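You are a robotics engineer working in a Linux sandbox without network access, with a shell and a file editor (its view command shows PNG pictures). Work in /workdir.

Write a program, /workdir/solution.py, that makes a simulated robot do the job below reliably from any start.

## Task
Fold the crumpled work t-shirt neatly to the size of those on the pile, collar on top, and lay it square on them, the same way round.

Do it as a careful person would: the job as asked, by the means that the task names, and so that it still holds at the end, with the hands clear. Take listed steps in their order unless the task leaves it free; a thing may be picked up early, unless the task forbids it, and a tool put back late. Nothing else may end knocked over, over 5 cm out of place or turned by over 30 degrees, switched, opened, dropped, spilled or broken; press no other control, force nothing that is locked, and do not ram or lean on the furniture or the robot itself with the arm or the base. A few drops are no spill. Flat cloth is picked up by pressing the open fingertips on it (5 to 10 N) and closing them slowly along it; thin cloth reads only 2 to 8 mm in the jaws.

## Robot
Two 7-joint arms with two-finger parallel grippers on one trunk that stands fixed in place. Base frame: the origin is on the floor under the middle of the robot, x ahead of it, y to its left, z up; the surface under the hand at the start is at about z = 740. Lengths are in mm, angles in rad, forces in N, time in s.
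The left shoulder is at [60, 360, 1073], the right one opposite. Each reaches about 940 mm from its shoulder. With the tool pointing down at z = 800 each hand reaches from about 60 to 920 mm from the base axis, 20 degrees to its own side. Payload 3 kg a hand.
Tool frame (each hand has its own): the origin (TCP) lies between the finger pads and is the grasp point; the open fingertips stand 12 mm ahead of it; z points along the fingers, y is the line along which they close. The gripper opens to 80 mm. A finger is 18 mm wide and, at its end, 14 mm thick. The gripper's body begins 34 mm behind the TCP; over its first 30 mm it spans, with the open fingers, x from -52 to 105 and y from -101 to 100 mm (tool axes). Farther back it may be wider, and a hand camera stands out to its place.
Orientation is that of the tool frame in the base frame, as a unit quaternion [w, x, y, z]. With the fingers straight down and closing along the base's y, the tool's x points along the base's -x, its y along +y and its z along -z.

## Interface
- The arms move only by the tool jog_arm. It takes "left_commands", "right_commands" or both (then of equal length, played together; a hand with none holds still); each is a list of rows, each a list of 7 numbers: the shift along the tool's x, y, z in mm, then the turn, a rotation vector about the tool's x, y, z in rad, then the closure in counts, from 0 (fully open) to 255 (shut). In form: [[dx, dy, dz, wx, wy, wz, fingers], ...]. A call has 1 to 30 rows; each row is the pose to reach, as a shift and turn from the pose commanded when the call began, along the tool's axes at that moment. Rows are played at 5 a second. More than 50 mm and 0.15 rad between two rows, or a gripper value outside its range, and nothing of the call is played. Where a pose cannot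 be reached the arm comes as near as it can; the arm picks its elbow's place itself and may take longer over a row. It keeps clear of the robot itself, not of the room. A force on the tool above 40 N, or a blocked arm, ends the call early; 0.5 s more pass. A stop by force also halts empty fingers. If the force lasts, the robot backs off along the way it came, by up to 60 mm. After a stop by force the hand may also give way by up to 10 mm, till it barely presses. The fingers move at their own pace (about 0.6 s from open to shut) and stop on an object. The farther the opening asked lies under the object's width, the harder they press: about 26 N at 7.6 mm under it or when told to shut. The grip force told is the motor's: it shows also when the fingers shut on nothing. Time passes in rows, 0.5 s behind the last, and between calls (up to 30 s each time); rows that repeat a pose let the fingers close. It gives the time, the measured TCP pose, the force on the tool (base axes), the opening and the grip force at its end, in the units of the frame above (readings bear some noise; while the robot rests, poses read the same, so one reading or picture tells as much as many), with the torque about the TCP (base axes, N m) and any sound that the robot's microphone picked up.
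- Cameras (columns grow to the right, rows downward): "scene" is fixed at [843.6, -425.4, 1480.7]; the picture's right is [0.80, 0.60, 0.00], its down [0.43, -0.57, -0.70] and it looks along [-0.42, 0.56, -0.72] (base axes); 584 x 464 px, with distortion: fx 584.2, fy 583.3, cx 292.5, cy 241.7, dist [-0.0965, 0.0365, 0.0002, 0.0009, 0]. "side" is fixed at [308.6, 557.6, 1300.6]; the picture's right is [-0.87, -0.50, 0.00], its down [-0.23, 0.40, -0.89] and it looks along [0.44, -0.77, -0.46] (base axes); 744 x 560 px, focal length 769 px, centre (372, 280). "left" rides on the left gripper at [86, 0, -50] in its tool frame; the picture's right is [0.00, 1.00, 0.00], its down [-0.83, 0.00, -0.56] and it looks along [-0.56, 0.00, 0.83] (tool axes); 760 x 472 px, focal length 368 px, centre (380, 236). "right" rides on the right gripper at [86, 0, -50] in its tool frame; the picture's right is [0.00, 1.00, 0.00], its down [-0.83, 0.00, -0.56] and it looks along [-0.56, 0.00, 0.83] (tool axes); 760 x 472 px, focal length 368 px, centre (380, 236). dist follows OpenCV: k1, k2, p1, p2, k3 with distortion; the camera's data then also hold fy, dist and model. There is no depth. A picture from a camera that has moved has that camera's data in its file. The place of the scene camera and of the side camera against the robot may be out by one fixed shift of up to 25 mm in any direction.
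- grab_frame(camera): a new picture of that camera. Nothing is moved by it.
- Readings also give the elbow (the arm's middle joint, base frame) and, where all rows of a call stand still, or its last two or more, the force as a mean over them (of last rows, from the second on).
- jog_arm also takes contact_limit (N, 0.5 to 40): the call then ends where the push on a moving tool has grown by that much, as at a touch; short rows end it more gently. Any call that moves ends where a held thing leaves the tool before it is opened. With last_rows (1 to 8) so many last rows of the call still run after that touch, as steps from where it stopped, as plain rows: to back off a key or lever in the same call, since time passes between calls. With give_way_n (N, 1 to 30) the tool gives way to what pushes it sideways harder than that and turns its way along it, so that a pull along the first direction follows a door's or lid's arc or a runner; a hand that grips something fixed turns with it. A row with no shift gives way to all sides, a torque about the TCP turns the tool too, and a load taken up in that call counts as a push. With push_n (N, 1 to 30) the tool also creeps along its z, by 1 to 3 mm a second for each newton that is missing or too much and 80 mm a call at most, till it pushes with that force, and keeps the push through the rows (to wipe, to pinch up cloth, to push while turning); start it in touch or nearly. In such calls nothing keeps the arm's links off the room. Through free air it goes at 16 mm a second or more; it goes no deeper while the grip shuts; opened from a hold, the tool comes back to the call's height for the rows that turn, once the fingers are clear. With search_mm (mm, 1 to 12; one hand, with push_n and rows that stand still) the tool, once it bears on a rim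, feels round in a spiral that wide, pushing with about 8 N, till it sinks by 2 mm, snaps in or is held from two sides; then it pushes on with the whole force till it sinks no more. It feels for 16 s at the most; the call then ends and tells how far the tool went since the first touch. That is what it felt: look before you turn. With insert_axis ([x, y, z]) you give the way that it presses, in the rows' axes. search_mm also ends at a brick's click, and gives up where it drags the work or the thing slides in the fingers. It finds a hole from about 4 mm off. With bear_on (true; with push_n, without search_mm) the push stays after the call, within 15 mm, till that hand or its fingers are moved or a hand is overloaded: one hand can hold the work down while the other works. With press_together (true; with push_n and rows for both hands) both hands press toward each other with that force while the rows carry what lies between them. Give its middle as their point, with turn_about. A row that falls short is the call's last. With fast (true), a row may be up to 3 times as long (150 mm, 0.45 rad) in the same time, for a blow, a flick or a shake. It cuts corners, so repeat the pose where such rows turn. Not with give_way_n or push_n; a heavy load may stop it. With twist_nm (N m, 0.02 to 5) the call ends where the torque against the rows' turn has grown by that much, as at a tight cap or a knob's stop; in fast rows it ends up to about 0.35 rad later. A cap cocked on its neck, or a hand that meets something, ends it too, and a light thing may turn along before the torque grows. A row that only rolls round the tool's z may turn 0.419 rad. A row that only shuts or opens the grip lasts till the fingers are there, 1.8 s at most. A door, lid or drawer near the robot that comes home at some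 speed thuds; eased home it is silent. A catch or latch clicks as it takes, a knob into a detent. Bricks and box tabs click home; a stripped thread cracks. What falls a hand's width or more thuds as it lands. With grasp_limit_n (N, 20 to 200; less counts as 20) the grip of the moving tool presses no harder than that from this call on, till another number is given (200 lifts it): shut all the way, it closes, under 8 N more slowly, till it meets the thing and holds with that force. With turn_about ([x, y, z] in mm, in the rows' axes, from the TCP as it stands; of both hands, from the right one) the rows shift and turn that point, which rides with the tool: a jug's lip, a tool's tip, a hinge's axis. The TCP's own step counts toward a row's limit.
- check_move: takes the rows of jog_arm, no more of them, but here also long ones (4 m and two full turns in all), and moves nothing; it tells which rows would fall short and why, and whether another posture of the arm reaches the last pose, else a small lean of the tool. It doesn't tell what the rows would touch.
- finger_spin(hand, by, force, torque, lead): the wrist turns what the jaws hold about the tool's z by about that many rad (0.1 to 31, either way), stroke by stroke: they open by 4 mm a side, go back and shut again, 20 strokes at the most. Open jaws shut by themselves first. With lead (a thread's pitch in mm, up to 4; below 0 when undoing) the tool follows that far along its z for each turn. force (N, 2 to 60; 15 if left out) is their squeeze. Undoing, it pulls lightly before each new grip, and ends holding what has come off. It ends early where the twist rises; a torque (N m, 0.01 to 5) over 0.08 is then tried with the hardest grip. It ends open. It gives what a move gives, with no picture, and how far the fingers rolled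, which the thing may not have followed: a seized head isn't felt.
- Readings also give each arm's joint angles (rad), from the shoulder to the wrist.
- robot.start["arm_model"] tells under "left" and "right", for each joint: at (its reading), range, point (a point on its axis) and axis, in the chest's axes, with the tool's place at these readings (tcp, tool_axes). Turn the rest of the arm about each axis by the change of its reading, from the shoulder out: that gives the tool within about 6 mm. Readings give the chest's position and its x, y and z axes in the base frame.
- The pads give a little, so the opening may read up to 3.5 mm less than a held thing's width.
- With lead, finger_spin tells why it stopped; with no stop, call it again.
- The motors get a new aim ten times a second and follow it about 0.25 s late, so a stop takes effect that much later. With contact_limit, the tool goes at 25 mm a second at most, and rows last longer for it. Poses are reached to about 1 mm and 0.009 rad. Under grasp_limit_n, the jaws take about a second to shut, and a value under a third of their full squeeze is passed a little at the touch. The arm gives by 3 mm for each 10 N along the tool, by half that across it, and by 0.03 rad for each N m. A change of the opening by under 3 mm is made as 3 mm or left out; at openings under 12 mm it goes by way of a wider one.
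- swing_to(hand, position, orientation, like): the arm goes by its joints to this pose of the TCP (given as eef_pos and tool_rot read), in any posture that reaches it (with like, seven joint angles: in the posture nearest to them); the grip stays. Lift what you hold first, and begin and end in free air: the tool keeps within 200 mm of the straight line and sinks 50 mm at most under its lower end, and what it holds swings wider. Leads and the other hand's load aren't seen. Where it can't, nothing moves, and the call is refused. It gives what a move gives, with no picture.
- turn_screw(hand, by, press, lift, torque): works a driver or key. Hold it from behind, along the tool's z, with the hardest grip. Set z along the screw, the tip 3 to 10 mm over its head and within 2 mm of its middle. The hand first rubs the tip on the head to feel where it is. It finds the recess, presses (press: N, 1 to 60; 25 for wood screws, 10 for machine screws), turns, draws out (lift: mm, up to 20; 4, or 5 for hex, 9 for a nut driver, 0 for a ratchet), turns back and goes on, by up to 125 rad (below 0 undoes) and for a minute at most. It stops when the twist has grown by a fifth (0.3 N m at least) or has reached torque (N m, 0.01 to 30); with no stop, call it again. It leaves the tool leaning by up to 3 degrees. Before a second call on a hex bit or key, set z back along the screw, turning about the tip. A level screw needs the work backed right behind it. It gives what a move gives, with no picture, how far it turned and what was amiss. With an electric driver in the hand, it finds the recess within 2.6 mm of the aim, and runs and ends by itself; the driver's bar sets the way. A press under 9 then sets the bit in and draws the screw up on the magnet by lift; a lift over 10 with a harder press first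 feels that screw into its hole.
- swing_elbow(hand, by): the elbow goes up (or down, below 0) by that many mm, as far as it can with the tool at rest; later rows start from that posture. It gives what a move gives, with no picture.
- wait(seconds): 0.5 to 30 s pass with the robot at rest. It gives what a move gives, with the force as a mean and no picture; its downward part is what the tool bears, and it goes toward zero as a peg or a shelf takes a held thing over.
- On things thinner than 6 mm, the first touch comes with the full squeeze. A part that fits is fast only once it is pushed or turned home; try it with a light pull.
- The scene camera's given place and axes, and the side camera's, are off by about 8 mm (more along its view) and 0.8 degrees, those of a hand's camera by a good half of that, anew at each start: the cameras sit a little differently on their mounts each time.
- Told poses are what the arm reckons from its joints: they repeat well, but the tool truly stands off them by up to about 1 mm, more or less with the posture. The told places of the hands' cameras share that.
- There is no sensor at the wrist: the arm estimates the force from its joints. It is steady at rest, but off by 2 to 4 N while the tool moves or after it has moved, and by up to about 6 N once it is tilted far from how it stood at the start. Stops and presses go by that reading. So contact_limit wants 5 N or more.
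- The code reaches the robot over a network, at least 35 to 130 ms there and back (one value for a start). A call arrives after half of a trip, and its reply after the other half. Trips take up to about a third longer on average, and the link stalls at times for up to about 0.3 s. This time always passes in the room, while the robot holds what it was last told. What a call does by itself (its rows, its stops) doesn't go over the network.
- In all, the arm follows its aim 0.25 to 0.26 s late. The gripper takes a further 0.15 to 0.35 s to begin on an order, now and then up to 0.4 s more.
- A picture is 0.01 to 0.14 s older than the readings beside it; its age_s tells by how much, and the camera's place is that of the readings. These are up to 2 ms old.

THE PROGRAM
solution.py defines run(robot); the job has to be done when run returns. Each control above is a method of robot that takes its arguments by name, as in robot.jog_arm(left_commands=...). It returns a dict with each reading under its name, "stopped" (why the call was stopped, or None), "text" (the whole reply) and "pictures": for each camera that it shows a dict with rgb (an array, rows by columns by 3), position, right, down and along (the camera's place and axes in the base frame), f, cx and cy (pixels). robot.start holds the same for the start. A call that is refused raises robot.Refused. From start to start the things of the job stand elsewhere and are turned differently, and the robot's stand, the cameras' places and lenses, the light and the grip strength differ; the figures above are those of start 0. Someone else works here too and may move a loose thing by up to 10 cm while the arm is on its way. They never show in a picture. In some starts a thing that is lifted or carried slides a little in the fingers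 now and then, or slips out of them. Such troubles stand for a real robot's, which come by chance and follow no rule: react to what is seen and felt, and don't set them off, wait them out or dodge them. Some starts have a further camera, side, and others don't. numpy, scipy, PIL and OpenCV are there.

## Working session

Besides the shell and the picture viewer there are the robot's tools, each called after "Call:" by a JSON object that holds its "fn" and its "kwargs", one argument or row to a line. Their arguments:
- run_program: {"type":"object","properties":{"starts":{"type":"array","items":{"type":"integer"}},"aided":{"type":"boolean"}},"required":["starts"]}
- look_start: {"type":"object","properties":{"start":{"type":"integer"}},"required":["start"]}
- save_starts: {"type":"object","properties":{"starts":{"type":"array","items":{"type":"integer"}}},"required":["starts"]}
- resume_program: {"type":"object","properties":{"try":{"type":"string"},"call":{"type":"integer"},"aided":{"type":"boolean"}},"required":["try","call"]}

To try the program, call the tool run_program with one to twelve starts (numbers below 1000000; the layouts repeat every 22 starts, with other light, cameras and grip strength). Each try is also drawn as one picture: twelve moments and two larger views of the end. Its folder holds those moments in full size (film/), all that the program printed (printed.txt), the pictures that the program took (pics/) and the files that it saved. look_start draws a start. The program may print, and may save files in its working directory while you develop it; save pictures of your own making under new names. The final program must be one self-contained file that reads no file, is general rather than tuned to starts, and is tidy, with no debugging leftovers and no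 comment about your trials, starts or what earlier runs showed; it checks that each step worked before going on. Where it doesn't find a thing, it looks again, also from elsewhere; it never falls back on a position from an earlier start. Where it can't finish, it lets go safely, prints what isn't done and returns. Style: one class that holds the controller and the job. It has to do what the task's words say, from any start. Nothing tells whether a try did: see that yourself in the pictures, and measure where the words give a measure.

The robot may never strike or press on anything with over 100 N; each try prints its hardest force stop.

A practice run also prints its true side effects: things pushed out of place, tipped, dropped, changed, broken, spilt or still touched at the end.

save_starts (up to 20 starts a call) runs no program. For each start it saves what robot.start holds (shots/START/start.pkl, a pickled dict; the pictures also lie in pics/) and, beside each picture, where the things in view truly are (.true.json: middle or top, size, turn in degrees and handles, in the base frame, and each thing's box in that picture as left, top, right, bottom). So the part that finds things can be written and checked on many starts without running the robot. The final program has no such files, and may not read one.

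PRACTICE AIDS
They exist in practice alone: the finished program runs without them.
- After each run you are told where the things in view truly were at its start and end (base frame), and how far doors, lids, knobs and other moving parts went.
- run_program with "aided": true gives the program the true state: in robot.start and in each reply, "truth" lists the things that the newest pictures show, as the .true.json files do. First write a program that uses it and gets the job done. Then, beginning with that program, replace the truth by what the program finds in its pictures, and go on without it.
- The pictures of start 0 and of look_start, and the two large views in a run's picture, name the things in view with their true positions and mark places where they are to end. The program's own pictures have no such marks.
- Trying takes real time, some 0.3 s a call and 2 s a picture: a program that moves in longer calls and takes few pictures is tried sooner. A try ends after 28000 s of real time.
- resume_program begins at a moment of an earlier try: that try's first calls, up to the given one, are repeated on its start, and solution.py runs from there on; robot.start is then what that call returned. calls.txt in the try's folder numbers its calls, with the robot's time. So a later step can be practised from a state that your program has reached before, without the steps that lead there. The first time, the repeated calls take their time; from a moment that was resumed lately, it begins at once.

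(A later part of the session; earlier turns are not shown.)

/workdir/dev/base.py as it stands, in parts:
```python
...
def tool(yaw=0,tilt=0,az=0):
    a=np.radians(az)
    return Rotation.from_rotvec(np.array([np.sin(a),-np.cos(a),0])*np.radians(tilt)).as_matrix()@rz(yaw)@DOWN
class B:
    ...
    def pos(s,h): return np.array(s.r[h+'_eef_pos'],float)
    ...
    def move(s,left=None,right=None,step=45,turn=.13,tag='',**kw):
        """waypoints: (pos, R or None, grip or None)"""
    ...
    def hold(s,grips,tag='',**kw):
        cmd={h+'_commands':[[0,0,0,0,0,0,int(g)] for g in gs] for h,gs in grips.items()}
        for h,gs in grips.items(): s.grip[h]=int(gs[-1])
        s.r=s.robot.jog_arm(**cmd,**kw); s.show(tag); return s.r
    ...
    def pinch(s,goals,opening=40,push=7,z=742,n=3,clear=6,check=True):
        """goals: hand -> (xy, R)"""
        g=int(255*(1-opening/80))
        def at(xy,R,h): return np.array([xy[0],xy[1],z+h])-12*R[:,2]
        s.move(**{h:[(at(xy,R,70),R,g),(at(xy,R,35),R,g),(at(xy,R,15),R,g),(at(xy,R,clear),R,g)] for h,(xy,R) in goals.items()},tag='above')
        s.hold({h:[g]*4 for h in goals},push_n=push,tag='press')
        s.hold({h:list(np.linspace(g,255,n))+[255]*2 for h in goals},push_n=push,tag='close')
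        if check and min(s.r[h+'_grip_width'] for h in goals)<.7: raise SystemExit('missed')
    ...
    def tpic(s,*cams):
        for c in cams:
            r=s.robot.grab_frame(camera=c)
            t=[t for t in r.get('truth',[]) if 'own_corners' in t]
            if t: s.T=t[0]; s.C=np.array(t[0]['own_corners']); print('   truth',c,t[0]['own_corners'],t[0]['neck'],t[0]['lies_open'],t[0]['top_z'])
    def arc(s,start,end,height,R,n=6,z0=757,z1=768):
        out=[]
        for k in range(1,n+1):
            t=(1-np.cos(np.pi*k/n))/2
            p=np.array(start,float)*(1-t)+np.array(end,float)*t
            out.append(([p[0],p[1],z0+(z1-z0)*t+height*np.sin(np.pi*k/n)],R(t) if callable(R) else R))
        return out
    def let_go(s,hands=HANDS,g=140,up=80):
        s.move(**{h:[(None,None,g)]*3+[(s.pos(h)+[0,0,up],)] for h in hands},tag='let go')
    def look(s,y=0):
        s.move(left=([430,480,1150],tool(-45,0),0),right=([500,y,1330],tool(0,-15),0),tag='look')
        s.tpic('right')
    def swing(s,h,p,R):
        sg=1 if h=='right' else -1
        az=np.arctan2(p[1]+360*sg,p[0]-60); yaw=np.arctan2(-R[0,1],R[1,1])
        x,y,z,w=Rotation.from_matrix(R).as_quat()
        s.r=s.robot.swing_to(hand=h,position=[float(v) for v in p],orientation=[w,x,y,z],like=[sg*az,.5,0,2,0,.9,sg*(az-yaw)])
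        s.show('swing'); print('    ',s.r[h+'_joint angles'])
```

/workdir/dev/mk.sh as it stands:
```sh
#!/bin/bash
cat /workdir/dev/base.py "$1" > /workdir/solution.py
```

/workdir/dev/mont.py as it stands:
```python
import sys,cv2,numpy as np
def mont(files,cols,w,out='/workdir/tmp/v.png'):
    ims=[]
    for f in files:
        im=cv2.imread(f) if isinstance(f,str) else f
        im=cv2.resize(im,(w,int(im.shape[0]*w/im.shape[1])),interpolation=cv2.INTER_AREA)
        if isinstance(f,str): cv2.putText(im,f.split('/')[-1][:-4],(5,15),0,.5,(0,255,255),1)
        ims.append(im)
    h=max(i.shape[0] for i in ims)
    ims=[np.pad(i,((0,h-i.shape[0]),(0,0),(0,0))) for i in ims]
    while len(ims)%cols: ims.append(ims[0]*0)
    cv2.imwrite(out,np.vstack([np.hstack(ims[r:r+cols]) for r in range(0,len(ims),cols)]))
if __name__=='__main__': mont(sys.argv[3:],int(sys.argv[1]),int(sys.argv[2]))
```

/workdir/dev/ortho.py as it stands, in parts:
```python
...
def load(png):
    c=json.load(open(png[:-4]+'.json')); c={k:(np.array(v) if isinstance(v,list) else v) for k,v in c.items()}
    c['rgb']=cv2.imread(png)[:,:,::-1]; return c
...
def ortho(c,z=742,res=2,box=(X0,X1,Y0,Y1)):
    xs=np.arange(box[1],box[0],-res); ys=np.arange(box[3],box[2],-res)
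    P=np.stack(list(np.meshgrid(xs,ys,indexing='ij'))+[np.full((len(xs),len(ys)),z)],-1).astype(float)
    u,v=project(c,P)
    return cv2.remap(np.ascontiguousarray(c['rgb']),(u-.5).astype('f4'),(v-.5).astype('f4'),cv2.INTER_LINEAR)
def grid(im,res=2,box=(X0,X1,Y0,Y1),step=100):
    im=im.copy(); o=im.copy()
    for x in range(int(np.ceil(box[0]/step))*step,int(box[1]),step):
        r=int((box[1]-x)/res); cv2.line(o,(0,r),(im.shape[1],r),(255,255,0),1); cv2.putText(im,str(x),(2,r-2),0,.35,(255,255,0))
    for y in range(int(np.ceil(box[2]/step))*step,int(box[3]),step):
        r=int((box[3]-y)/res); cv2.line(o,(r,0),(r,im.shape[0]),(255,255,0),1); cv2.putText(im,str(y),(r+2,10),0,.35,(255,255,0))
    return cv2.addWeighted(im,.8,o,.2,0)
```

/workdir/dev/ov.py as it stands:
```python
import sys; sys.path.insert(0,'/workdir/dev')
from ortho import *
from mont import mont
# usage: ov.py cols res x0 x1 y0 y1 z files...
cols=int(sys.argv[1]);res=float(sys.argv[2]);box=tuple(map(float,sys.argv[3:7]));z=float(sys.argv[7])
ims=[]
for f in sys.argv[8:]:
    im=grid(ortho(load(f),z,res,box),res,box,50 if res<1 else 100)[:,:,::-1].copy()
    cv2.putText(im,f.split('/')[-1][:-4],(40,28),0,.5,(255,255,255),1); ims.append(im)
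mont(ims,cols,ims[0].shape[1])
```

View /workdir/tmp/v.png

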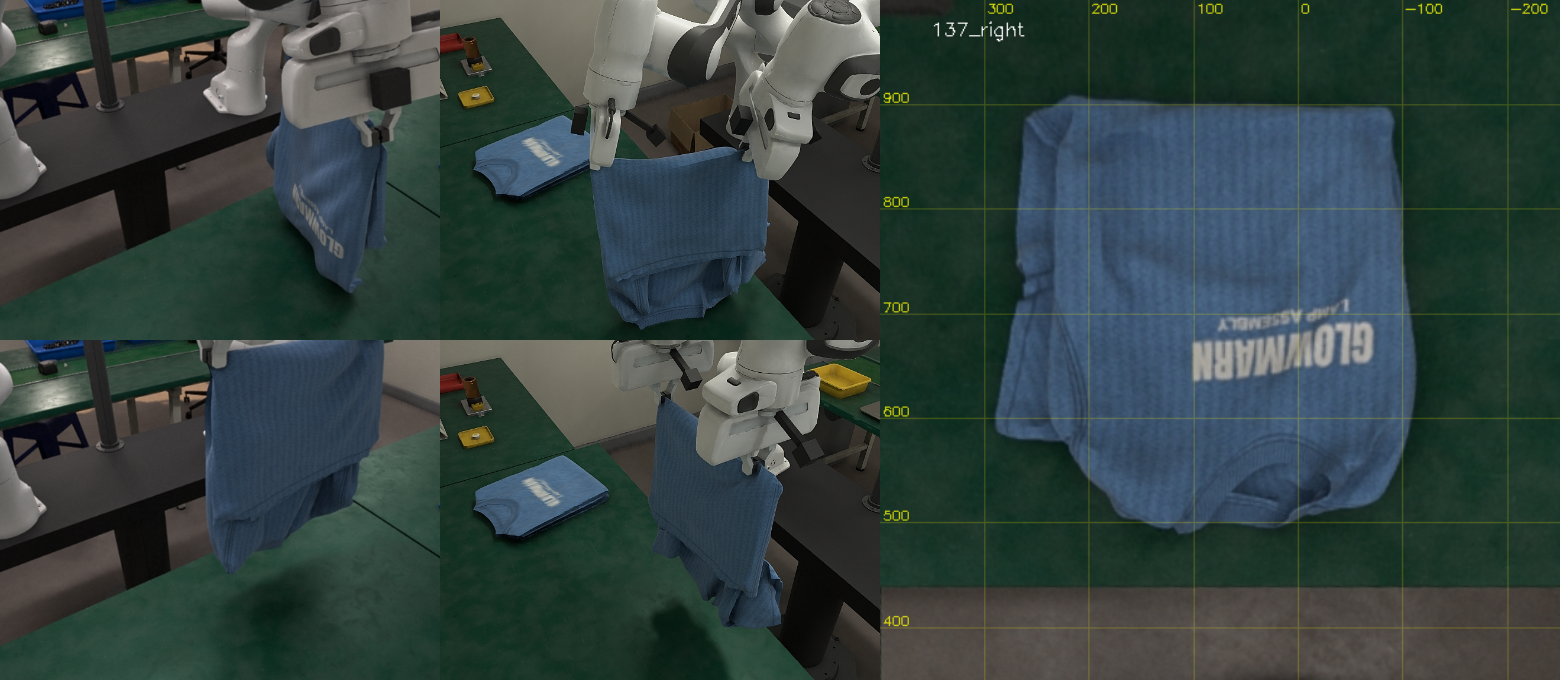

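```bash
cd /workdir; ls runs/019_start1/pics runs/023_start1/pics runs/018_start1/pics runs/011_start1/pics| grep -v json; python3 dev/ov.py 2 1.15 380 930 -400 450 745 $(ls runs/019_start1/pics/*_right.png | tail -1) $(ls runs/023_start1/pics/*_right.png | tail -1); tail -2 runs/019_start1/printed.txt; tail -1 runs/023_start1/printed.txt
```

```text
runs/011_start1/pics:
038_scene.png
044_scene.png
045_side.png
049_right.png
050_side.png

runs/018_start1/pics:
054_side.png
077_scene.png
078_side.png

runs/019_start1/pics:
080_side.png
084_right.png

runs/023_start1/pics:
087_right.png
095_side.png
100_right.png
[115.5 real 60] off stop=None l:[521.7, 441.7, 1175.3] F[0.4, 0.8, -1.5] w76.8 r:[526.8, -28.3, 1285.1] F[-0.5, 1.4, -0.1] w76.4
   truth right [[770.0, -296.0, 751.0], [482.0, -276.0, 742.0], [414.0, 231.0, 678.0], [781.0, 221.0, 745.0]] [716.0, 367.0, 742.0] 0.72 775.0
   truth right [[691.0, -292.0, 751.0], [548.0, -279.0, 749.0], [495.0, 268.0, 745.0], [706.0, 216.0, 745.0]] [647.0, 356.0, 742.0] 0.55 783.0
```

View /workdir/tmp/v.png

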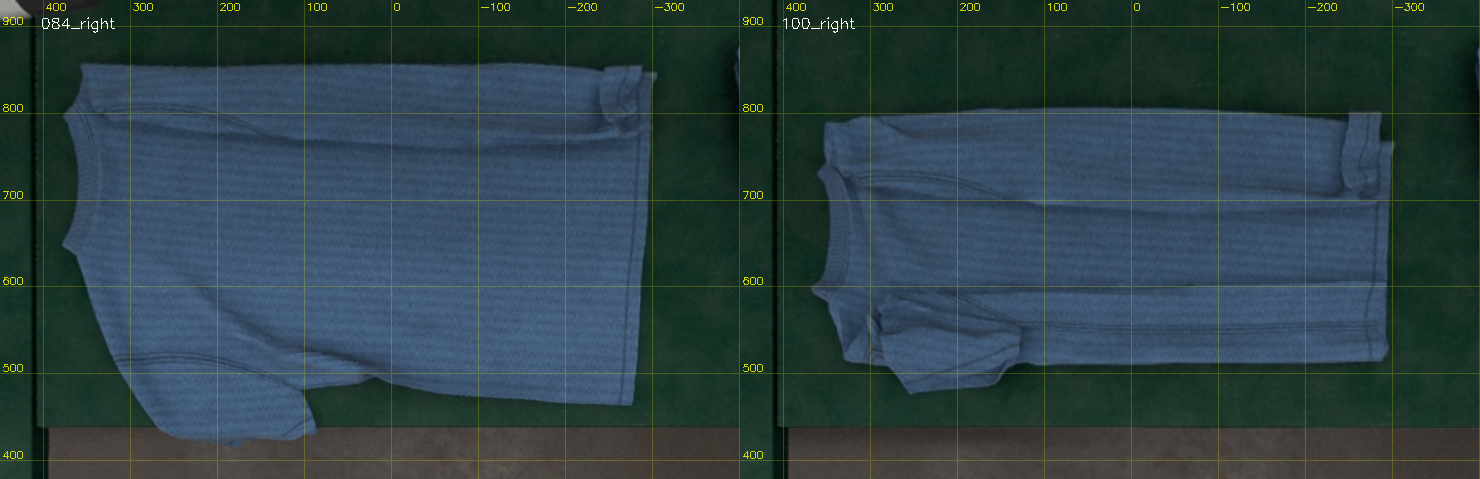

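```bash
cd /workdir; cat > dev/e25.py <<'E'
def run(robot):
    b=B(robot)
    yl,yr=325,-280
    def both(xl,zl,xr,zr,t=None):
        return ([xl,yl,zl],None if t is None else tool(-90,t,0)),([xr,yr,zr],None if t is None else tool(90,t,0))
    def go(P,**k): b.move(left=[p[0] for p in P],right=[p[1] for p in P],**k)
    go([both(480,1370,480,1385,30),both(880,1370,880,1385,65)],step=45,tag='out')
    b.tpic('side')
    go([both(945,1290,945,1305,70)],step=25,tag='out')
    b.tpic('side')
    go([both(860,1180,860,1195,45),both(520,830,515,835,0),both(390,775,362,775,0)],step=35,tag='lay')
    b.tpic('side')
    go([both(400,800,385,815),both(445,812,440,835),both(490,795,505,800),both(505,772,528,772)],step=20,tag='fold')
    b.let_go(g=150)
    b.look(0)
E
dev/mk.sh dev/e25.py
```

```text
(no output)
```

Call:
{"fn": "resume_program", "kwargs": {
  "try": "018_start1",
  "call": 54,
  "aided": true
}}

```text
start 1: the program ran to its end; ended at 121 s after 10 calls; force stops 0; side effects: none; picture: runs/035_start1/film.png
truly, at the start (base frame, mm): blue work t-shirt middle [597.0, -1.0, 752.0], its own corners (two of the hem, then the upper outer ends) [[538.0, -256.0, 741.0], [691.0, -136.0, 742.0], [669.0, 151.0, 744.0], [567.0, -210.0, 741.0]], the middle of its top edge [706.0, 130.0, 742.0], 33% lying open
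truly, at the end (base frame, mm): blue work t-shirt middle [620.0, 71.0, 746.0], its own corners (two of the hem, then the upper outer ends) [[510.0, -290.0, 755.0], [805.0, -261.0, 745.0], [924.0, 221.0, 754.0], [492.0, 242.0, 741.0]], the middle of its top edge [583.0, 374.0, 742.0], 74% lying open
[105.0 real 17] out stop=None l:[878.4, 325.1, 1371.7] F[-2.3, -3.0, -0.6] w2.0 r:[878.7, -279.0, 1388.2] F[-1.5, 2.7, 0.5] w2.3
   truth side [[920.0, -295.0, 1364.0], [958.0, -250.0, 949.0], [975.0, 229.0, 835.0], [879.0, 224.0, 1244.0]] [924.0, 367.0, 1185.0] 0.17 1389.0
[106.7 real 24] out stop=None l:[945.8, 327.0, 1288.8] F[-0.5, -2.2, -1.8] w2.0 r:[946.0, -279.3, 1305.6] F[-0.7, 2.6, 1.0] w2.3
   truth side [[986.0, -295.0, 1281.0], [1007.0, -247.0, 869.0], [1020.0, 233.0, 753.0], [944.0, 229.0, 1159.0]] [993.0, 371.0, 1106.0] 0.15 1307.0
[112.3 real 54] lay stop=None l:[393.3, 323.6, 771.0] F[0.3, -1.1, -1.9] w1.8 r:[363.6, -275.9, 772.6] F[0.9, 2.6, 0.7] w2.3
   truth side [[394.0, -303.0, 745.0], [805.0, -261.0, 745.0], [924.0, 221.0, 754.0], [502.0, 242.0, 741.0]] [582.0, 373.0, 744.0] 0.88 768.0
[115.3 real 75] fold stop=None l:[505.1, 325.5, 772.5] F[0.3, -2.2, -0.6] w1.8 r:[528.9, -279.3, 772.3] F[-0.4, 1.3, 1.2] w2.3
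[117.3 real 83] let go stop=None l:[505.2, 325.5, 851.7] F[0.1, -0.3, -0.8] w32.8 r:[528.8, -280.2, 851.6] F[-0.6, -1.0, -1.0] w33.3
[120.6 real 85] look stop=None l:[431.0, 479.4, 1151.0] F[-0.6, 0.2, -1.1] w79.8 r:[499.7, -17.7, 1304.7] F[0.2, 0.6, 0.4] w80.0
   truth right [[510.0, -290.0, 755.0], [805.0, -261.0, 745.0], [924.0, 221.0, 754.0], [492.0, 242.0, 741.0]] [583.0, 374.0, 742.0] 0.74 768.0
```

```bash
cd /workdir; cat > dev/sv.py <<'E'
import sys,glob,cv2,numpy as np
sys.path.insert(0,'/workdir/dev')
from ortho import *
d=sorted(glob.glob('/workdir/runs/*'))[-1]
y0,y1=(float(a) for a in sys.argv[1:3]) if len(sys.argv)>2 else (-400,450)
res=float(sys.argv[3]) if len(sys.argv)>3 else 1.3
box=(370,1010,y0,y1)
fs=[f for f in sorted(glob.glob(d+'/pics/*.png')) if '/000_' not in f]
top=[grid(ortho(load(f),745,res,box),res,box,100)[:,:,::-1] for f in fs if 'right' in f or 'left' in f]
side=[cv2.resize(cv2.imread(f),(320,244),interpolation=cv2.INTER_AREA) for f in fs if '_s' in f.split('/')[-1]]
rows=[]
for k in range(0,len(top),2): rows.append(np.hstack(top[k:k+2]))
for k in range(0,len(side),4): rows.append(np.hstack(side[k:k+4]))
w=max(r.shape[1] for r in rows)
cv2.imwrite('/workdir/tmp/v.png',np.vstack([np.pad(r,((0,0),(0,w-r.shape[1]),(0,0))) for r in rows]))
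print(d,open(d+'/calls.txt').read().splitlines()[-1])
E
python3 dev/sv.py
```

```text
/workdir/runs/035_start1 64 120.6 s grab_frame
```

View /workdir/tmp/v.png

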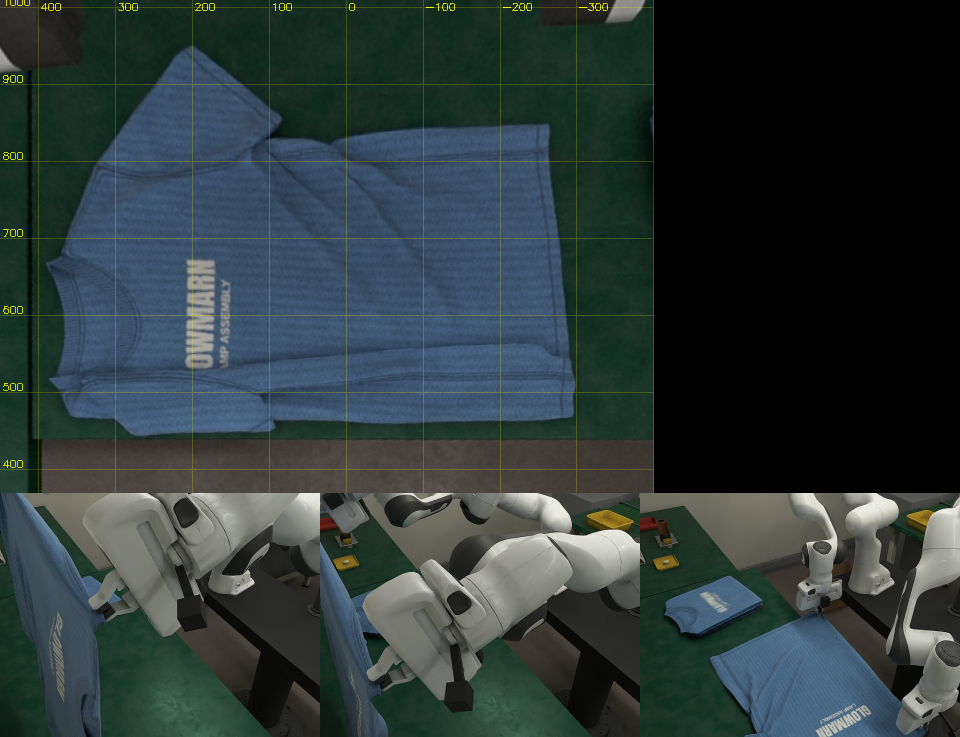

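```bash
cd /workdir; python3 dev/ov.py 1 1.2 350 1050 -480 500 745 runs/011_start1/pics/049_right.png; cat dev/e9.py dev/e10.py | head -60; for r in 006 007 008 009 010 011; do echo == $r; sed -n '/^def run/,$p' runs/${r}_start1/solution.py; tail -1 runs/${r}_start1/calls.txt; done
```

```text
def run(robot):
    b=B(robot)
    b.move(left=([560,210,950],tool(-45),140),right=([800,-270,950],tool(0,5),140),tag='pre')
    b.pinch({'left':((566,212),tool(-20)),'right':((868,-268),tool(0,10))},opening=36)
    b.move(left=[([570,230,850],),([560,370,1150],tool(-90,20,-90)),([450,370,1300],tool(-90,30,-90))],right=[([850,-260,850],),([600,-200,1150],tool(60,20,90)),([450,-200,1300],tool(90,30,90))],tag='lift')
    b.tpic('scene','side')
    b.move(left=[([380,370,1250],),([380,370,1100],),([880,370,790],tool(-90,20,0)),([900,370,760],)],right=[([380,-200,1250],),([380,-200,1100],),([880,-200,790],tool(90,20,0)),([900,-200,760],)],tag='lay')
    b.move(left=[(None,None,150),(None,None,150),([880,370,850],),([500,400,1200],tool(0,-10),0)],right=[(None,None,150),(None,None,150),([880,-200,850],),([500,-50,1330],tool(0,-15),0)],tag='off')
    b.tpic('right','side')
def run(robot):
    b=B(robot)
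    b.move(left=([580,390,950],tool(-90),140),right=([540,-200,950],tool(90),140),tag='pre')
    b.pinch({'left':((582,393),tool(-90)),'right':((540,-200),tool(90))},opening=36,n=2)
    b.move(left=[([620,393,900],),([640,393,1100],),([520,393,1300],)],right=[([600,-195,900],),([640,-197,1100],),([520,-197,1300],)],tag='lift')
    b.tpic('scene','side')
    b.move(left=[([400,393,1250],),([400,393,1150],),([860,393,800],tool(-90,20,0)),([900,393,772],)],right=[([400,-197,1250],),([400,-197,1150],),([860,-197,800],tool(90,20,0)),([900,-197,772],)],tag='lay')
    b.move(left=[(None,None,150),([880,393,850],),([500,400,1200],tool(-45,0),0)],right=[(None,None,150),([880,-197,850],),([500,-50,1330],tool(0,-15),0)],tag='off')
    b.tpic('right','side')
== 006
def run(robot):
    b=B(robot)
    b.move(left=([520,300,1100],tool(0)),right=([600,-190,950],tool(90,0)),tag='up')
    b.pic('right')
    b.move(right=([560,-270,830],tool(90,10,90)),tag='up')
    b.pic('right')
    b.move(right=([680,-160,830],tool(130,0,90)),tag='up')
    b.pic('right')
    b.move(right=([620,-200,1000],tool(90,-30,90)),tag='up')
    b.pic('right')
8 8.5 s grab_frame
== 007
def run(robot):
    b=B(robot)
    b.move(left=([730,180,900],),right=([480,-100,1300],tool(0,-15)),tag='up')
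    b.pic('right','side')
    b.move(left=([760,230,1000],),tag='up')
    b.pic('right','side')
    b.move(left=([820,280,790],),tag='up')
    b.pic('right','side')
    b.truth()
14 14.7 s grab_frame
== 008
def run(robot):
    b=B(robot)
    b.move(left=([600,255,900],tool(-90)),right=([450,-300,1150],tool(0)),tag='up')
    b.pinch({'left':((603,255),tool(-90))},opening=50,clear=10)
    b.move(left=[([600,255,1000],),([580,200,1300],tool(-90,45,-20)),([560,150,1690],tool(-90,85,-20))],tag='lift')
    b.move(right=([450,-400,1150],tool(90,55,90)),tag='look')
    b.pic('right'); b.truth()
    b.move(left=[([560,120,1600],),([560,380,1380],tool(-90,60,0))],right=[([450,-300,1150],tool(70,20,90)),([560,-60,1100],tool(90,0))],tag='lay')
    b.pic('right','scene'); b.truth()
10 21.6 s grab_frame
== 009
def run(robot):
    b=B(robot)
    b.move(left=([560,130,1420],tool(-90,60,-20)),right=([520,-150,1000],tool(90,0)),tag='back')
    b.move(left=[([560,130,1400],),([560,130,1380],),([560,130,1360],),([560,380,1150],tool(-90,45,0))],step=40,tag='lay')
    b.move(right=([540,60,950],tool(90,0)),tag='look')
    b.tpic('right','scene')
    c=b.C[0]
    b.pinch({'right':((c[0],c[1]+30),tool(90))},opening=40)
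    b.move(right=([c[0],c[1]+30,830],),tag='lift')
    b.tpic('right')
20 36.7 s grab_frame
== 010
def run(robot):
    b=B(robot)
    b.move(left=([560,380,1150],None,0),right=([540,50,1000],),tag='open')
    b.move(left=[([500,450,1150],tool(-90,45,0)),([480,480,1150],tool(-90,45,-30)),([450,450,1100],tool(-90,55,-90))],
           right=[([560,0,1200],tool(90,20,20)),([570,-80,1450],tool(90,55,20)),([580,-120,1720],tool(90,88,20))],tag='lift')
    b.tpic('left','scene')
    low=b.C[np.argmin(b.C[:,2])]
    z=1720-(low[2]-740)-20
    b.move(right=[([560,30,z],tool(90,85,30)),([560,30,z-30]+np.array([0,-100,0]),),([560,-270,z-160],tool(90,75,10))],left=[([480,400,1100],tool(-90,30,-90)),([520,300,1050],tool(-90,0,-90)),([560,100,980],tool(-90,0,-90))],step=40,tag='lay')
    b.tpic('left','scene')
27 47.5 s grab_frame
== 011
def run(robot):
    b=B(robot)
    b.pinch({'left':((592,52),tool(-90))},opening=36)
    b.move(left=[([580,80,900],),([480,400,1300],tool(-90,30,-90))],right=[([540,-280,1280],),([480,-270,1300],tool(90,30,90))],tag='lift')
    b.tpic('scene','side')
    b.move(left=[([400,400,1250],),([400,400,1050],),([850,400,790],tool(-90,20,0)),([870,400,760],)],right=[([400,-270,1250],),([400,-270,1050],),([850,-270,790],tool(90,20,0)),([870,-270,760],)],tag='lay')
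    b.move(left=[(None,None,150),(None,None,150),([850,400,850],),([500,400,1200],tool(0,-10))],right=[(None,None,150),(None,None,150),([850,-270,850],),([500,-100,1330],tool(0,-15))],tag='off')
    b.tpic('right','side')
37 68.5 s grab_frame
```

View /workdir/tmp/v.png

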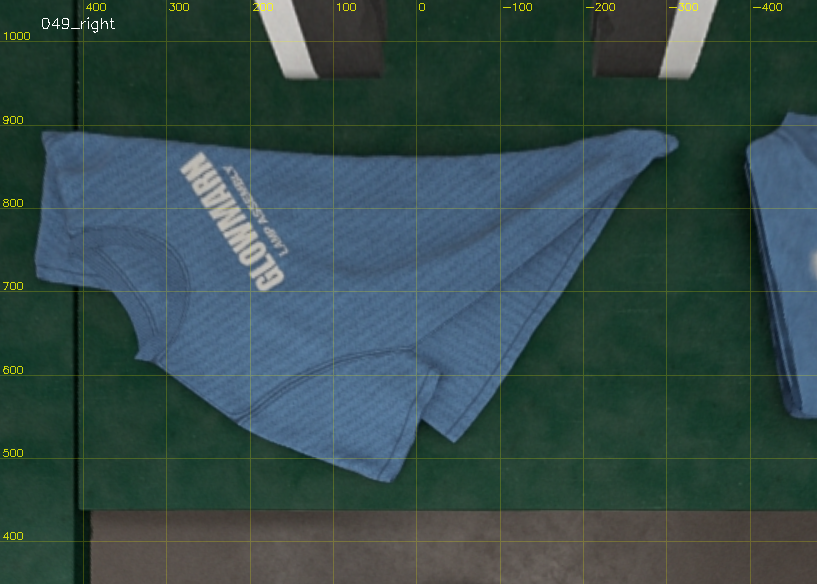

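```bash
cd /workdir; cat >> dev/base.py <<'E'
    def tension(s):
        s.hold({'left':[255]*3,'right':[255]*3},tag='still')
        T=(s.r['right_ft_force'][1]-s.r['left_ft_force'][1])/2
        print('   T',np.linalg.norm(s.pos('left')-s.pos('right')).round(),round(T,1)); return T
E
cat > dev/e26.py <<'E'
def run(robot):
    b=B(robot)
    R=tool(0,10)
    b.move(left=([780,300,900],R,127),right=([790,-255,900],R,127),tag='pre')
    b.pinch({'left':((790,298),R),'right':((808,-252),R)},opening=40,n=3)
    yl,yr=318,-252
    def both(xl,zl,xr,zr,t=None):
        return ([xl,yl,zl],None if t is None else tool(0,t,0)),([xr,yr,zr],None if t is None else tool(0,t,0))
    def go(P,**k): b.move(left=[p[0] for p in P],right=[p[1] for p in P],**k)
    go([both(780,850,795,850),both(620,1150,620,1160,20),both(640,1370,640,1385,30)],tag='up')
    b.tension()
    yl=330
    go([both(640,1370,640,1385,30)],step=6); b.tension()
    b.tpic('scene')
    go([both(880,1370,880,1385,65),both(945,1290,945,1305,70)],step=35,tag='out')
    go([both(860,1180,860,1195,45),both(520,830,510,835,0),both(375,775,345,775,0)],step=35,tag='lay')
    b.tpic('side')
    go([both(385,800,368,815),both(430,812,425,840),both(470,795,500,805,-15),both(490,772,525,772,-15)],step=20,tag='fold')
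    b.let_go(g=150)
    b.look(0)
E
dev/mk.sh dev/e26.py
```

```text
(no output)
```

Call:
{"fn": "resume_program", "kwargs": {
  "try": "035_start1",
  "call": 64,
  "aided": true
}}

```text
start 1: the program ran to its end; ended at 160 s after 16 calls; force stops 0; side effects: none; picture: runs/036_start1/film.png
truly, at the start (base frame, mm): blue work t-shirt middle [597.0, -1.0, 752.0], its own corners (two of the hem, then the upper outer ends) [[538.0, -256.0, 741.0], [691.0, -136.0, 742.0], [669.0, 151.0, 744.0], [567.0, -210.0, 741.0]], the middle of its top edge [706.0, 130.0, 742.0], 33% lying open
truly, at the end (base frame, mm): blue work t-shirt middle [603.0, 87.0, 747.0], its own corners (two of the hem, then the upper outer ends) [[799.0, -273.0, 742.0], [517.0, -253.0, 757.0], [508.0, 261.0, 746.0], [906.0, 259.0, 742.0]], the middle of its top edge [560.0, 367.0, 742.0], 75% lying open
[123.8 real 2] pre stop=None l:[780.3, 302.6, 898.6] F[-0.5, 0.3, -1.1] w39.8 r:[788.5, -253.0, 897.7] F[-2.2, 0.5, 0.4] w40.0
[125.4 real 6] above stop=None l:[788.9, 298.1, 759.6] F[0.6, 0.2, -0.8] w39.8 r:[807.3, -252.6, 760.0] F[-0.1, 0.4, 1.0] w40.0
[126.7 real 14] press stop=None l:[791.0, 297.7, 755.6] F[-2.6, -0.4, 7.4] w39.8 r:[808.6, -252.9, 755.6] F[-1.2, 0.6, 5.9] w40.0
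[133.7 real 68] close stop=None l:[791.7, 297.9, 755.8] F[-0.4, 0.0, 7.4] w2.9 r:[808.7, -251.6, 755.5] F[0.0, 1.1, 5.4] w2.7
[138.0 real 111] up stop=None l:[640.4, 320.2, 1365.2] F[0.0, -0.8, -0.5] w2.7 r:[641.5, -251.6, 1381.8] F[-0.3, 0.8, -0.9] w2.7
[139.2 real 119] still stop=None l:[640.3, 320.3, 1365.0] F[0.0, -0.7, -0.4] w2.7 r:[641.5, -251.6, 1381.8] F[-0.4, 0.9, -0.8] w2.7
   T 572.0 0.8
[140.1 real 127]  stop=None l:[640.3, 331.0, 1370.7] F[0.2, -0.5, -3.0] w2.9 r:[640.2, -251.5, 1385.4] F[0.6, 0.9, -1.2] w2.7
[141.3 real 135] still stop=None l:[640.3, 330.7, 1370.5] F[0.3, -0.4, -3.0] w2.9 r:[640.3, -251.6, 1385.3] F[0.7, 1.2, -1.0] w2.7
   T 582.0 0.8
   truth scene [[632.0, -272.0, 921.0], [640.0, -251.0, 1373.0], [711.0, 277.0, 1254.0], [603.0, 247.0, 805.0]] [655.0, 356.0, 1144.0] 0.16 1392.0
[144.7 real 156] out stop=None l:[945.4, 328.7, 1291.8] F[-0.5, 1.0, -2.1] w2.7 r:[944.5, -252.6, 1307.9] F[-1.8, 1.1, -0.6] w2.7
[151.2 real 218] lay stop=None l:[374.0, 326.1, 776.2] F[1.4, 0.6, -1.9] w2.9 r:[347.2, -249.7, 770.8] F[0.8, 0.5, 1.2] w2.7
   truth side [[799.0, -273.0, 742.0], [342.0, -250.0, 760.0], [499.0, 262.0, 747.0], [906.0, 259.0, 742.0]] [558.0, 366.0, 744.0] 0.87 777.0
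[154.8 real 259] fold stop=None l:[489.7, 330.0, 772.3] F[-0.3, -0.3, -0.9] w2.7 r:[525.2, -251.7, 771.8] F[-0.3, -0.2, 0.2] w2.7
[156.9 real 277] let go stop=None l:[489.6, 329.7, 852.7] F[-0.1, 0.3, -1.2] w32.8 r:[525.8, -252.3, 851.5] F[-0.3, 1.5, 0.1] w32.8
[160.3 real 279] look stop=None l:[430.1, 480.5, 1150.3] F[0.7, 1.0, -1.3] w79.7 r:[504.6, -16.2, 1296.7] F[-0.6, -0.3, -0.1] w79.7
   truth right [[799.0, -273.0, 742.0], [517.0, -253.0, 757.0], [508.0, 261.0, 746.0], [906.0, 259.0, 742.0]] [560.0, 367.0, 742.0] 0.75 783.0
```

```bash
cd /workdir; python3 dev/sv.py
```

```text
/workdir/runs/036_start1 80 160.3 s grab_frame
```

View /workdir/tmp/v.png

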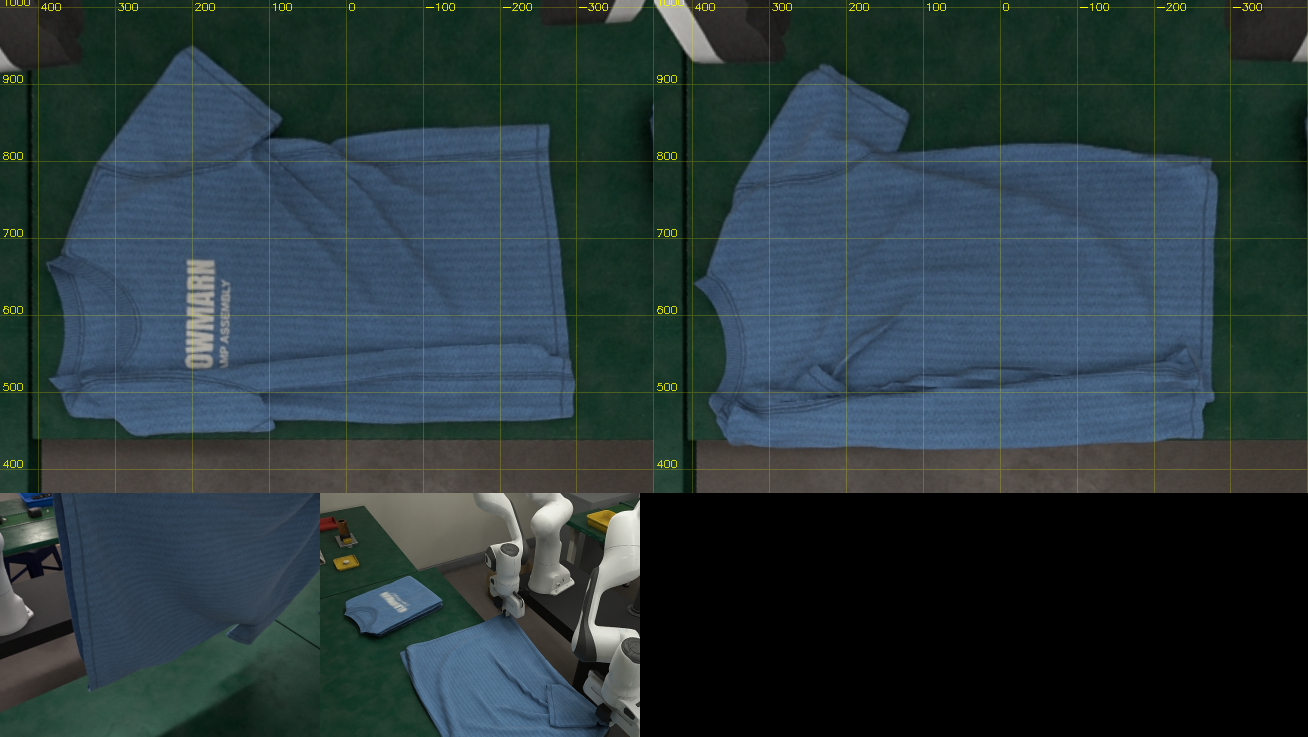

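```bash
cd /workdir; cat > dev/e27.py <<'E'
def run(robot):
    b=B(robot)
    R=tool(0,20); R2=tool(0,10)
    b.move(left=([840,240,900],R,127),right=([780,-262,900],R2,127),tag='pre')
    b.pinch({'left':((885,240),R),'right':((792,-268),R2)},opening=40,n=2)
    b.move(left=b.arc((885,245),(512,265),165,lambda t:tool(0,20-40*t),n=8),right=b.arc((792,-272),(592,-285),85,lambda t:tool(0,10-30*t),n=8),step=30,tag='fold')
    b.let_go(g=150)
    b.look(0)
E
dev/mk.sh dev/e27.py
```

```text
(no output)
```

Call:
{"fn": "resume_program", "kwargs": {
  "try": "036_start1",
  "call": 80,
  "aided": true
}}

```text
start 1: the program ran to its end; ended at 185 s after 8 calls; force stops 0; side effects: none; picture: runs/037_start1/film.png
truly, at the start (base frame, mm): blue work t-shirt middle [597.0, -1.0, 752.0], its own corners (two of the hem, then the upper outer ends) [[538.0, -256.0, 741.0], [691.0, -136.0, 742.0], [669.0, 151.0, 744.0], [567.0, -210.0, 741.0]], the middle of its top edge [706.0, 130.0, 742.0], 33% lying open
truly, at the end (base frame, mm): blue work t-shirt middle [536.0, 83.0, 751.0], its own corners (two of the hem, then the upper outer ends) [[588.0, -273.0, 751.0], [516.0, -253.0, 758.0], [505.0, 257.0, 745.0], [526.0, 265.0, 751.0]], the middle of its top edge [563.0, 366.0, 742.0], 44% lying open
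[164.4 real 3] pre stop=None l:[839.9, 240.1, 899.4] F[0.7, 0.8, -1.4] w39.6 r:[779.9, -260.5, 899.1] F[-0.4, 0.2, -0.1] w40.4
[166.1 real 8] above stop=None l:[881.8, 240.3, 759.4] F[-0.7, 0.1, -1.0] w39.6 r:[791.0, -267.5, 760.2] F[0.0, 0.6, 0.5] w40.4
[167.4 real 15] press stop=None l:[883.4, 239.8, 756.5] F[-2.5, 0.9, 5.7] w39.6 r:[791.8, -267.0, 755.3] F[-2.6, -0.5, 5.5] w40.4
[169.4 real 27] close stop=None l:[884.1, 239.1, 756.8] F[-0.7, -0.6, 6.9] w2.3 r:[792.5, -265.9, 755.6] F[-2.6, 2.3, 7.5] w2.0
[174.9 real 61] fold stop=None l:[511.9, 264.6, 764.0] F[0.3, -0.9, 0.1] w2.3 r:[591.5, -285.1, 764.0] F[-0.8, 0.0, 0.7] w2.0
[181.3 real 108] let go stop=None l:[511.9, 264.4, 843.4] F[-0.3, -0.3, -2.3] w33.3 r:[592.2, -285.6, 843.2] F[0.1, 0.5, -0.4] w32.9
[185.3 real 115] look stop=None l:[430.8, 480.8, 1150.4] F[-0.6, -0.2, -0.8] w80.0 r:[504.9, -19.5, 1303.0] F[1.0, 0.8, 0.6] w80.0
   truth right [[588.0, -273.0, 751.0], [516.0, -253.0, 758.0], [505.0, 257.0, 745.0], [526.0, 265.0, 751.0]] [563.0, 366.0, 742.0] 0.44 801.0
```

```bash
cd /workdir; python3 dev/sv.py
```

```text
/workdir/runs/037_start1 88 185.4 s grab_frame
```

View /workdir/tmp/v.png

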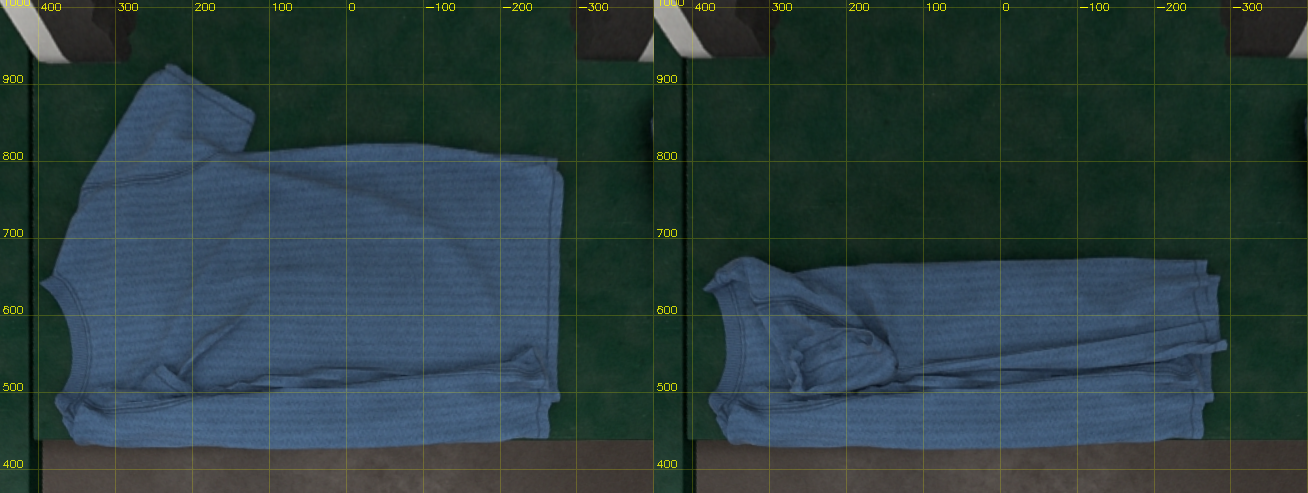

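```bash
cd /workdir; cat > dev/e28.py <<'E'
def run(robot):
    b=B(robot)
    R=tool(0,20); R2=tool(0,10)
    b.move(left=([840,240,900],R,127),right=([780,-262,900],R2,127),tag='pre')
    b.pinch({'left':((885,240),R),'right':((792,-268),R2)},opening=40,n=2)
    b.move(left=b.arc((885,245),(565,272),140,lambda t:tool(0,20-40*t),n=8),right=b.arc((792,-272),(630,-285),70,lambda t:tool(0,10-30*t),n=8),step=30,tag='fold')
    b.let_go(g=150)
    b.look(0)
    RL,RR=tool(90,25,-90),tool(180,0,0)
    b.swing('right',[680,-255,860],RR); b.swing('left',[450,60,900],RL)
    b.move(left=([448,-238,840],),tag='pre')
    if b.pos('left')[1]>-230: return
    b.pinch({'right':((680,-258),RR),'left':((448,-238),RL)},opening=40,n=2,z=745)
    b.move(right=[([680,-265,790],),([680,-325,790],)],left=[([448,-245,790],),([448,-305,790],)],step=20,tag='drag')
    b.tpic('side')
    b.move(right=[([680,-290,830],),([680,-200,860],),([680,100,850],tool(180,25,50)),([680,200,810],tool(180,35,50)),([680,215,795],)],left=[([448,-270,830],),([448,-180,860],),([448,100,850],),([448,185,810],),([448,200,795],)],step=30,tag='over')
    b.tpic('side')
    b.let_go()
    b.swing('left',[430,480,1150],tool(-45)); b.swing('right',[500,0,1320],tool(0,-15))
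    b.look(0)
E
dev/mk.sh dev/e28.py
```

```text
(no output)
```

Call:
{"fn": "resume_program", "kwargs": {
  "try": "036_start1",
  "call": 80,
  "aided": true
}}

```text
start 1: the program ran to its end; ended at 221 s after 23 calls; force stops 0; side effects: none; picture: runs/038_start1/film.png
truly, at the start (base frame, mm): blue work t-shirt middle [597.0, -1.0, 752.0], its own corners (two of the hem, then the upper outer ends) [[538.0, -256.0, 741.0], [691.0, -136.0, 742.0], [669.0, 151.0, 744.0], [567.0, -210.0, 741.0]], the middle of its top edge [706.0, 130.0, 742.0], 33% lying open
truly, at the end (base frame, mm): blue work t-shirt middle [551.0, 113.0, 754.0], its own corners (two of the hem, then the upper outer ends) [[610.0, 193.0, 771.0], [503.0, 143.0, 757.0], [512.0, 206.0, 745.0], [575.0, 210.0, 750.0]], the middle of its top edge [564.0, 317.0, 742.0], 30% lying open
[-0.1, 0.4, 0.1] w32.9
[184.1 real 130] look stop=None l:[430.6, 480.2, 1149.9] F[-0.2, -0.1, -1.3] w80.0 r:[506.2, -19.3, 1298.5] F[-1.2, 0.6, 0.4] w80.0
   truth right [[617.0, -266.0, 749.0], [517.0, -253.0, 757.0], [508.0, 260.0, 746.0], [579.0, 267.0, 749.0]] [561.0, 367.0, 742.0] 0.49 795.0
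[190.2 real 134] swing stop=None l:[430.5, 480.3, 1149.9] F[-0.1, 0.6, -1.4] w80.0 r:[679.7, -254.6, 859.5] F[-0.3, 0.9, 0.7] w80.0
     [0.021, 0.529, 0.154, 1.913, -0.112, 0.71, -2.902]
[195.9 real 137] swing stop=None l:[450.5, 60.3, 900.1] F[1.2, 1.5, -1.3] w80.0 r:[679.7, -254.7, 859.8] F[-0.7, 0.6, 1.0] w80.0
     [0.04, 0.105, 0.599, 2.519, 0.843, 0.396, 1.433]
[197.9 real 140] pre stop=None l:[449.0, -237.2, 839.6] F[0.3, 1.6, -1.8] w80.0 r:[680.0, -254.7, 859.6] F[-0.9, 0.8, 1.9] w80.0
[199.3 real 145] above stop=None l:[448.5, -233.9, 762.3] F[0.2, 0.5, -1.0] w39.8 r:[680.0, -258.8, 763.4] F[0.0, 0.1, 0.9] w39.9
[200.6 real 155] press stop=None l:[448.6, -237.1, 757.4] F[-0.4, 3.2, 5.6] w39.6 r:[679.9, -258.9, 757.3] F[-0.1, 0.4, 2.1] w39.8
[202.8 real 171] close stop=None l:[449.2, -238.3, 756.6] F[1.1, 2.8, 7.6] w2.6 r:[680.5, -258.5, 755.4] F[0.9, 1.3, 6.6] w2.0
[204.3 real 182] drag stop=None l:[446.3, -305.0, 786.5] F[0.6, 1.2, -1.3] w2.6 r:[679.1, -324.8, 787.4] F[0.1, 2.7, -0.6] w2.0
   truth side [[610.0, -335.0, 753.0], [504.0, -312.0, 765.0], [512.0, 206.0, 745.0], [575.0, 210.0, 750.0]] [564.0, 317.0, 742.0] 0.49 793.0
[209.4 real 220] over stop=None l:[448.8, 130.3, 834.8] F[1.0, -0.3, -1.5] w2.6 r:[681.0, 150.1, 828.6] F[0.1, -0.9, 1.1] w2.0
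   truth side [[612.0, 143.0, 820.0], [506.0, 137.0, 772.0], [512.0, 206.0, 745.0], [575.0, 210.0, 750.0]] [564.0, 317.0, 742.0] 0.29 841.0
[211.6 real 235] let go stop=None l:[448.6, 129.9, 893.6] F[0.1, 0.1, -3.0] w35.6 r:[681.3, 149.4, 908.8] F[-0.9, 0.0, 0.8] w35.9
[215.4 real 238] swing stop=None l:[429.5, 480.0, 1150.4] F[-0.5, -0.3, -1.1] w35.6 r:[681.3, 149.3, 908.5] F[-0.1, 0.5, -0.3] w35.9
     [-0.295, -0.541, -0.016, 2.398, -0.007, 1.279, -1.094]
[220.0 real 241] swing stop=None l:[429.6, 479.9, 1150.2] F[0.0, 0.6, -1.1] w35.6 r:[499.5, 0.2, 1320.0] F[-0.3, 0.6, -0.4] w35.9
     [0.463, 0.347, 0.23, 0.925, 0.101, 2.08, 0.728]
[221.3 real 242] look stop=None l:[430.4, 480.4, 1150.1] F[-0.3, 0.5, -1.1] w80.0 r:[500.0, -0.1, 1329.4] F[-0.9, -0.4, 0.5] w79.8
   truth right [[610.0, 193.0, 771.0], [503.0, 143.0, 757.0], [512.0, 206.0, 745.0], [575.0, 210.0, 750.0]] [564.0, 317.0, 742.0] 0.3 812.0
```

```bash
cd /workdir; python3 dev/sv.py
```

```text
/workdir/runs/038_start1 103 221.3 s grab_frame
```

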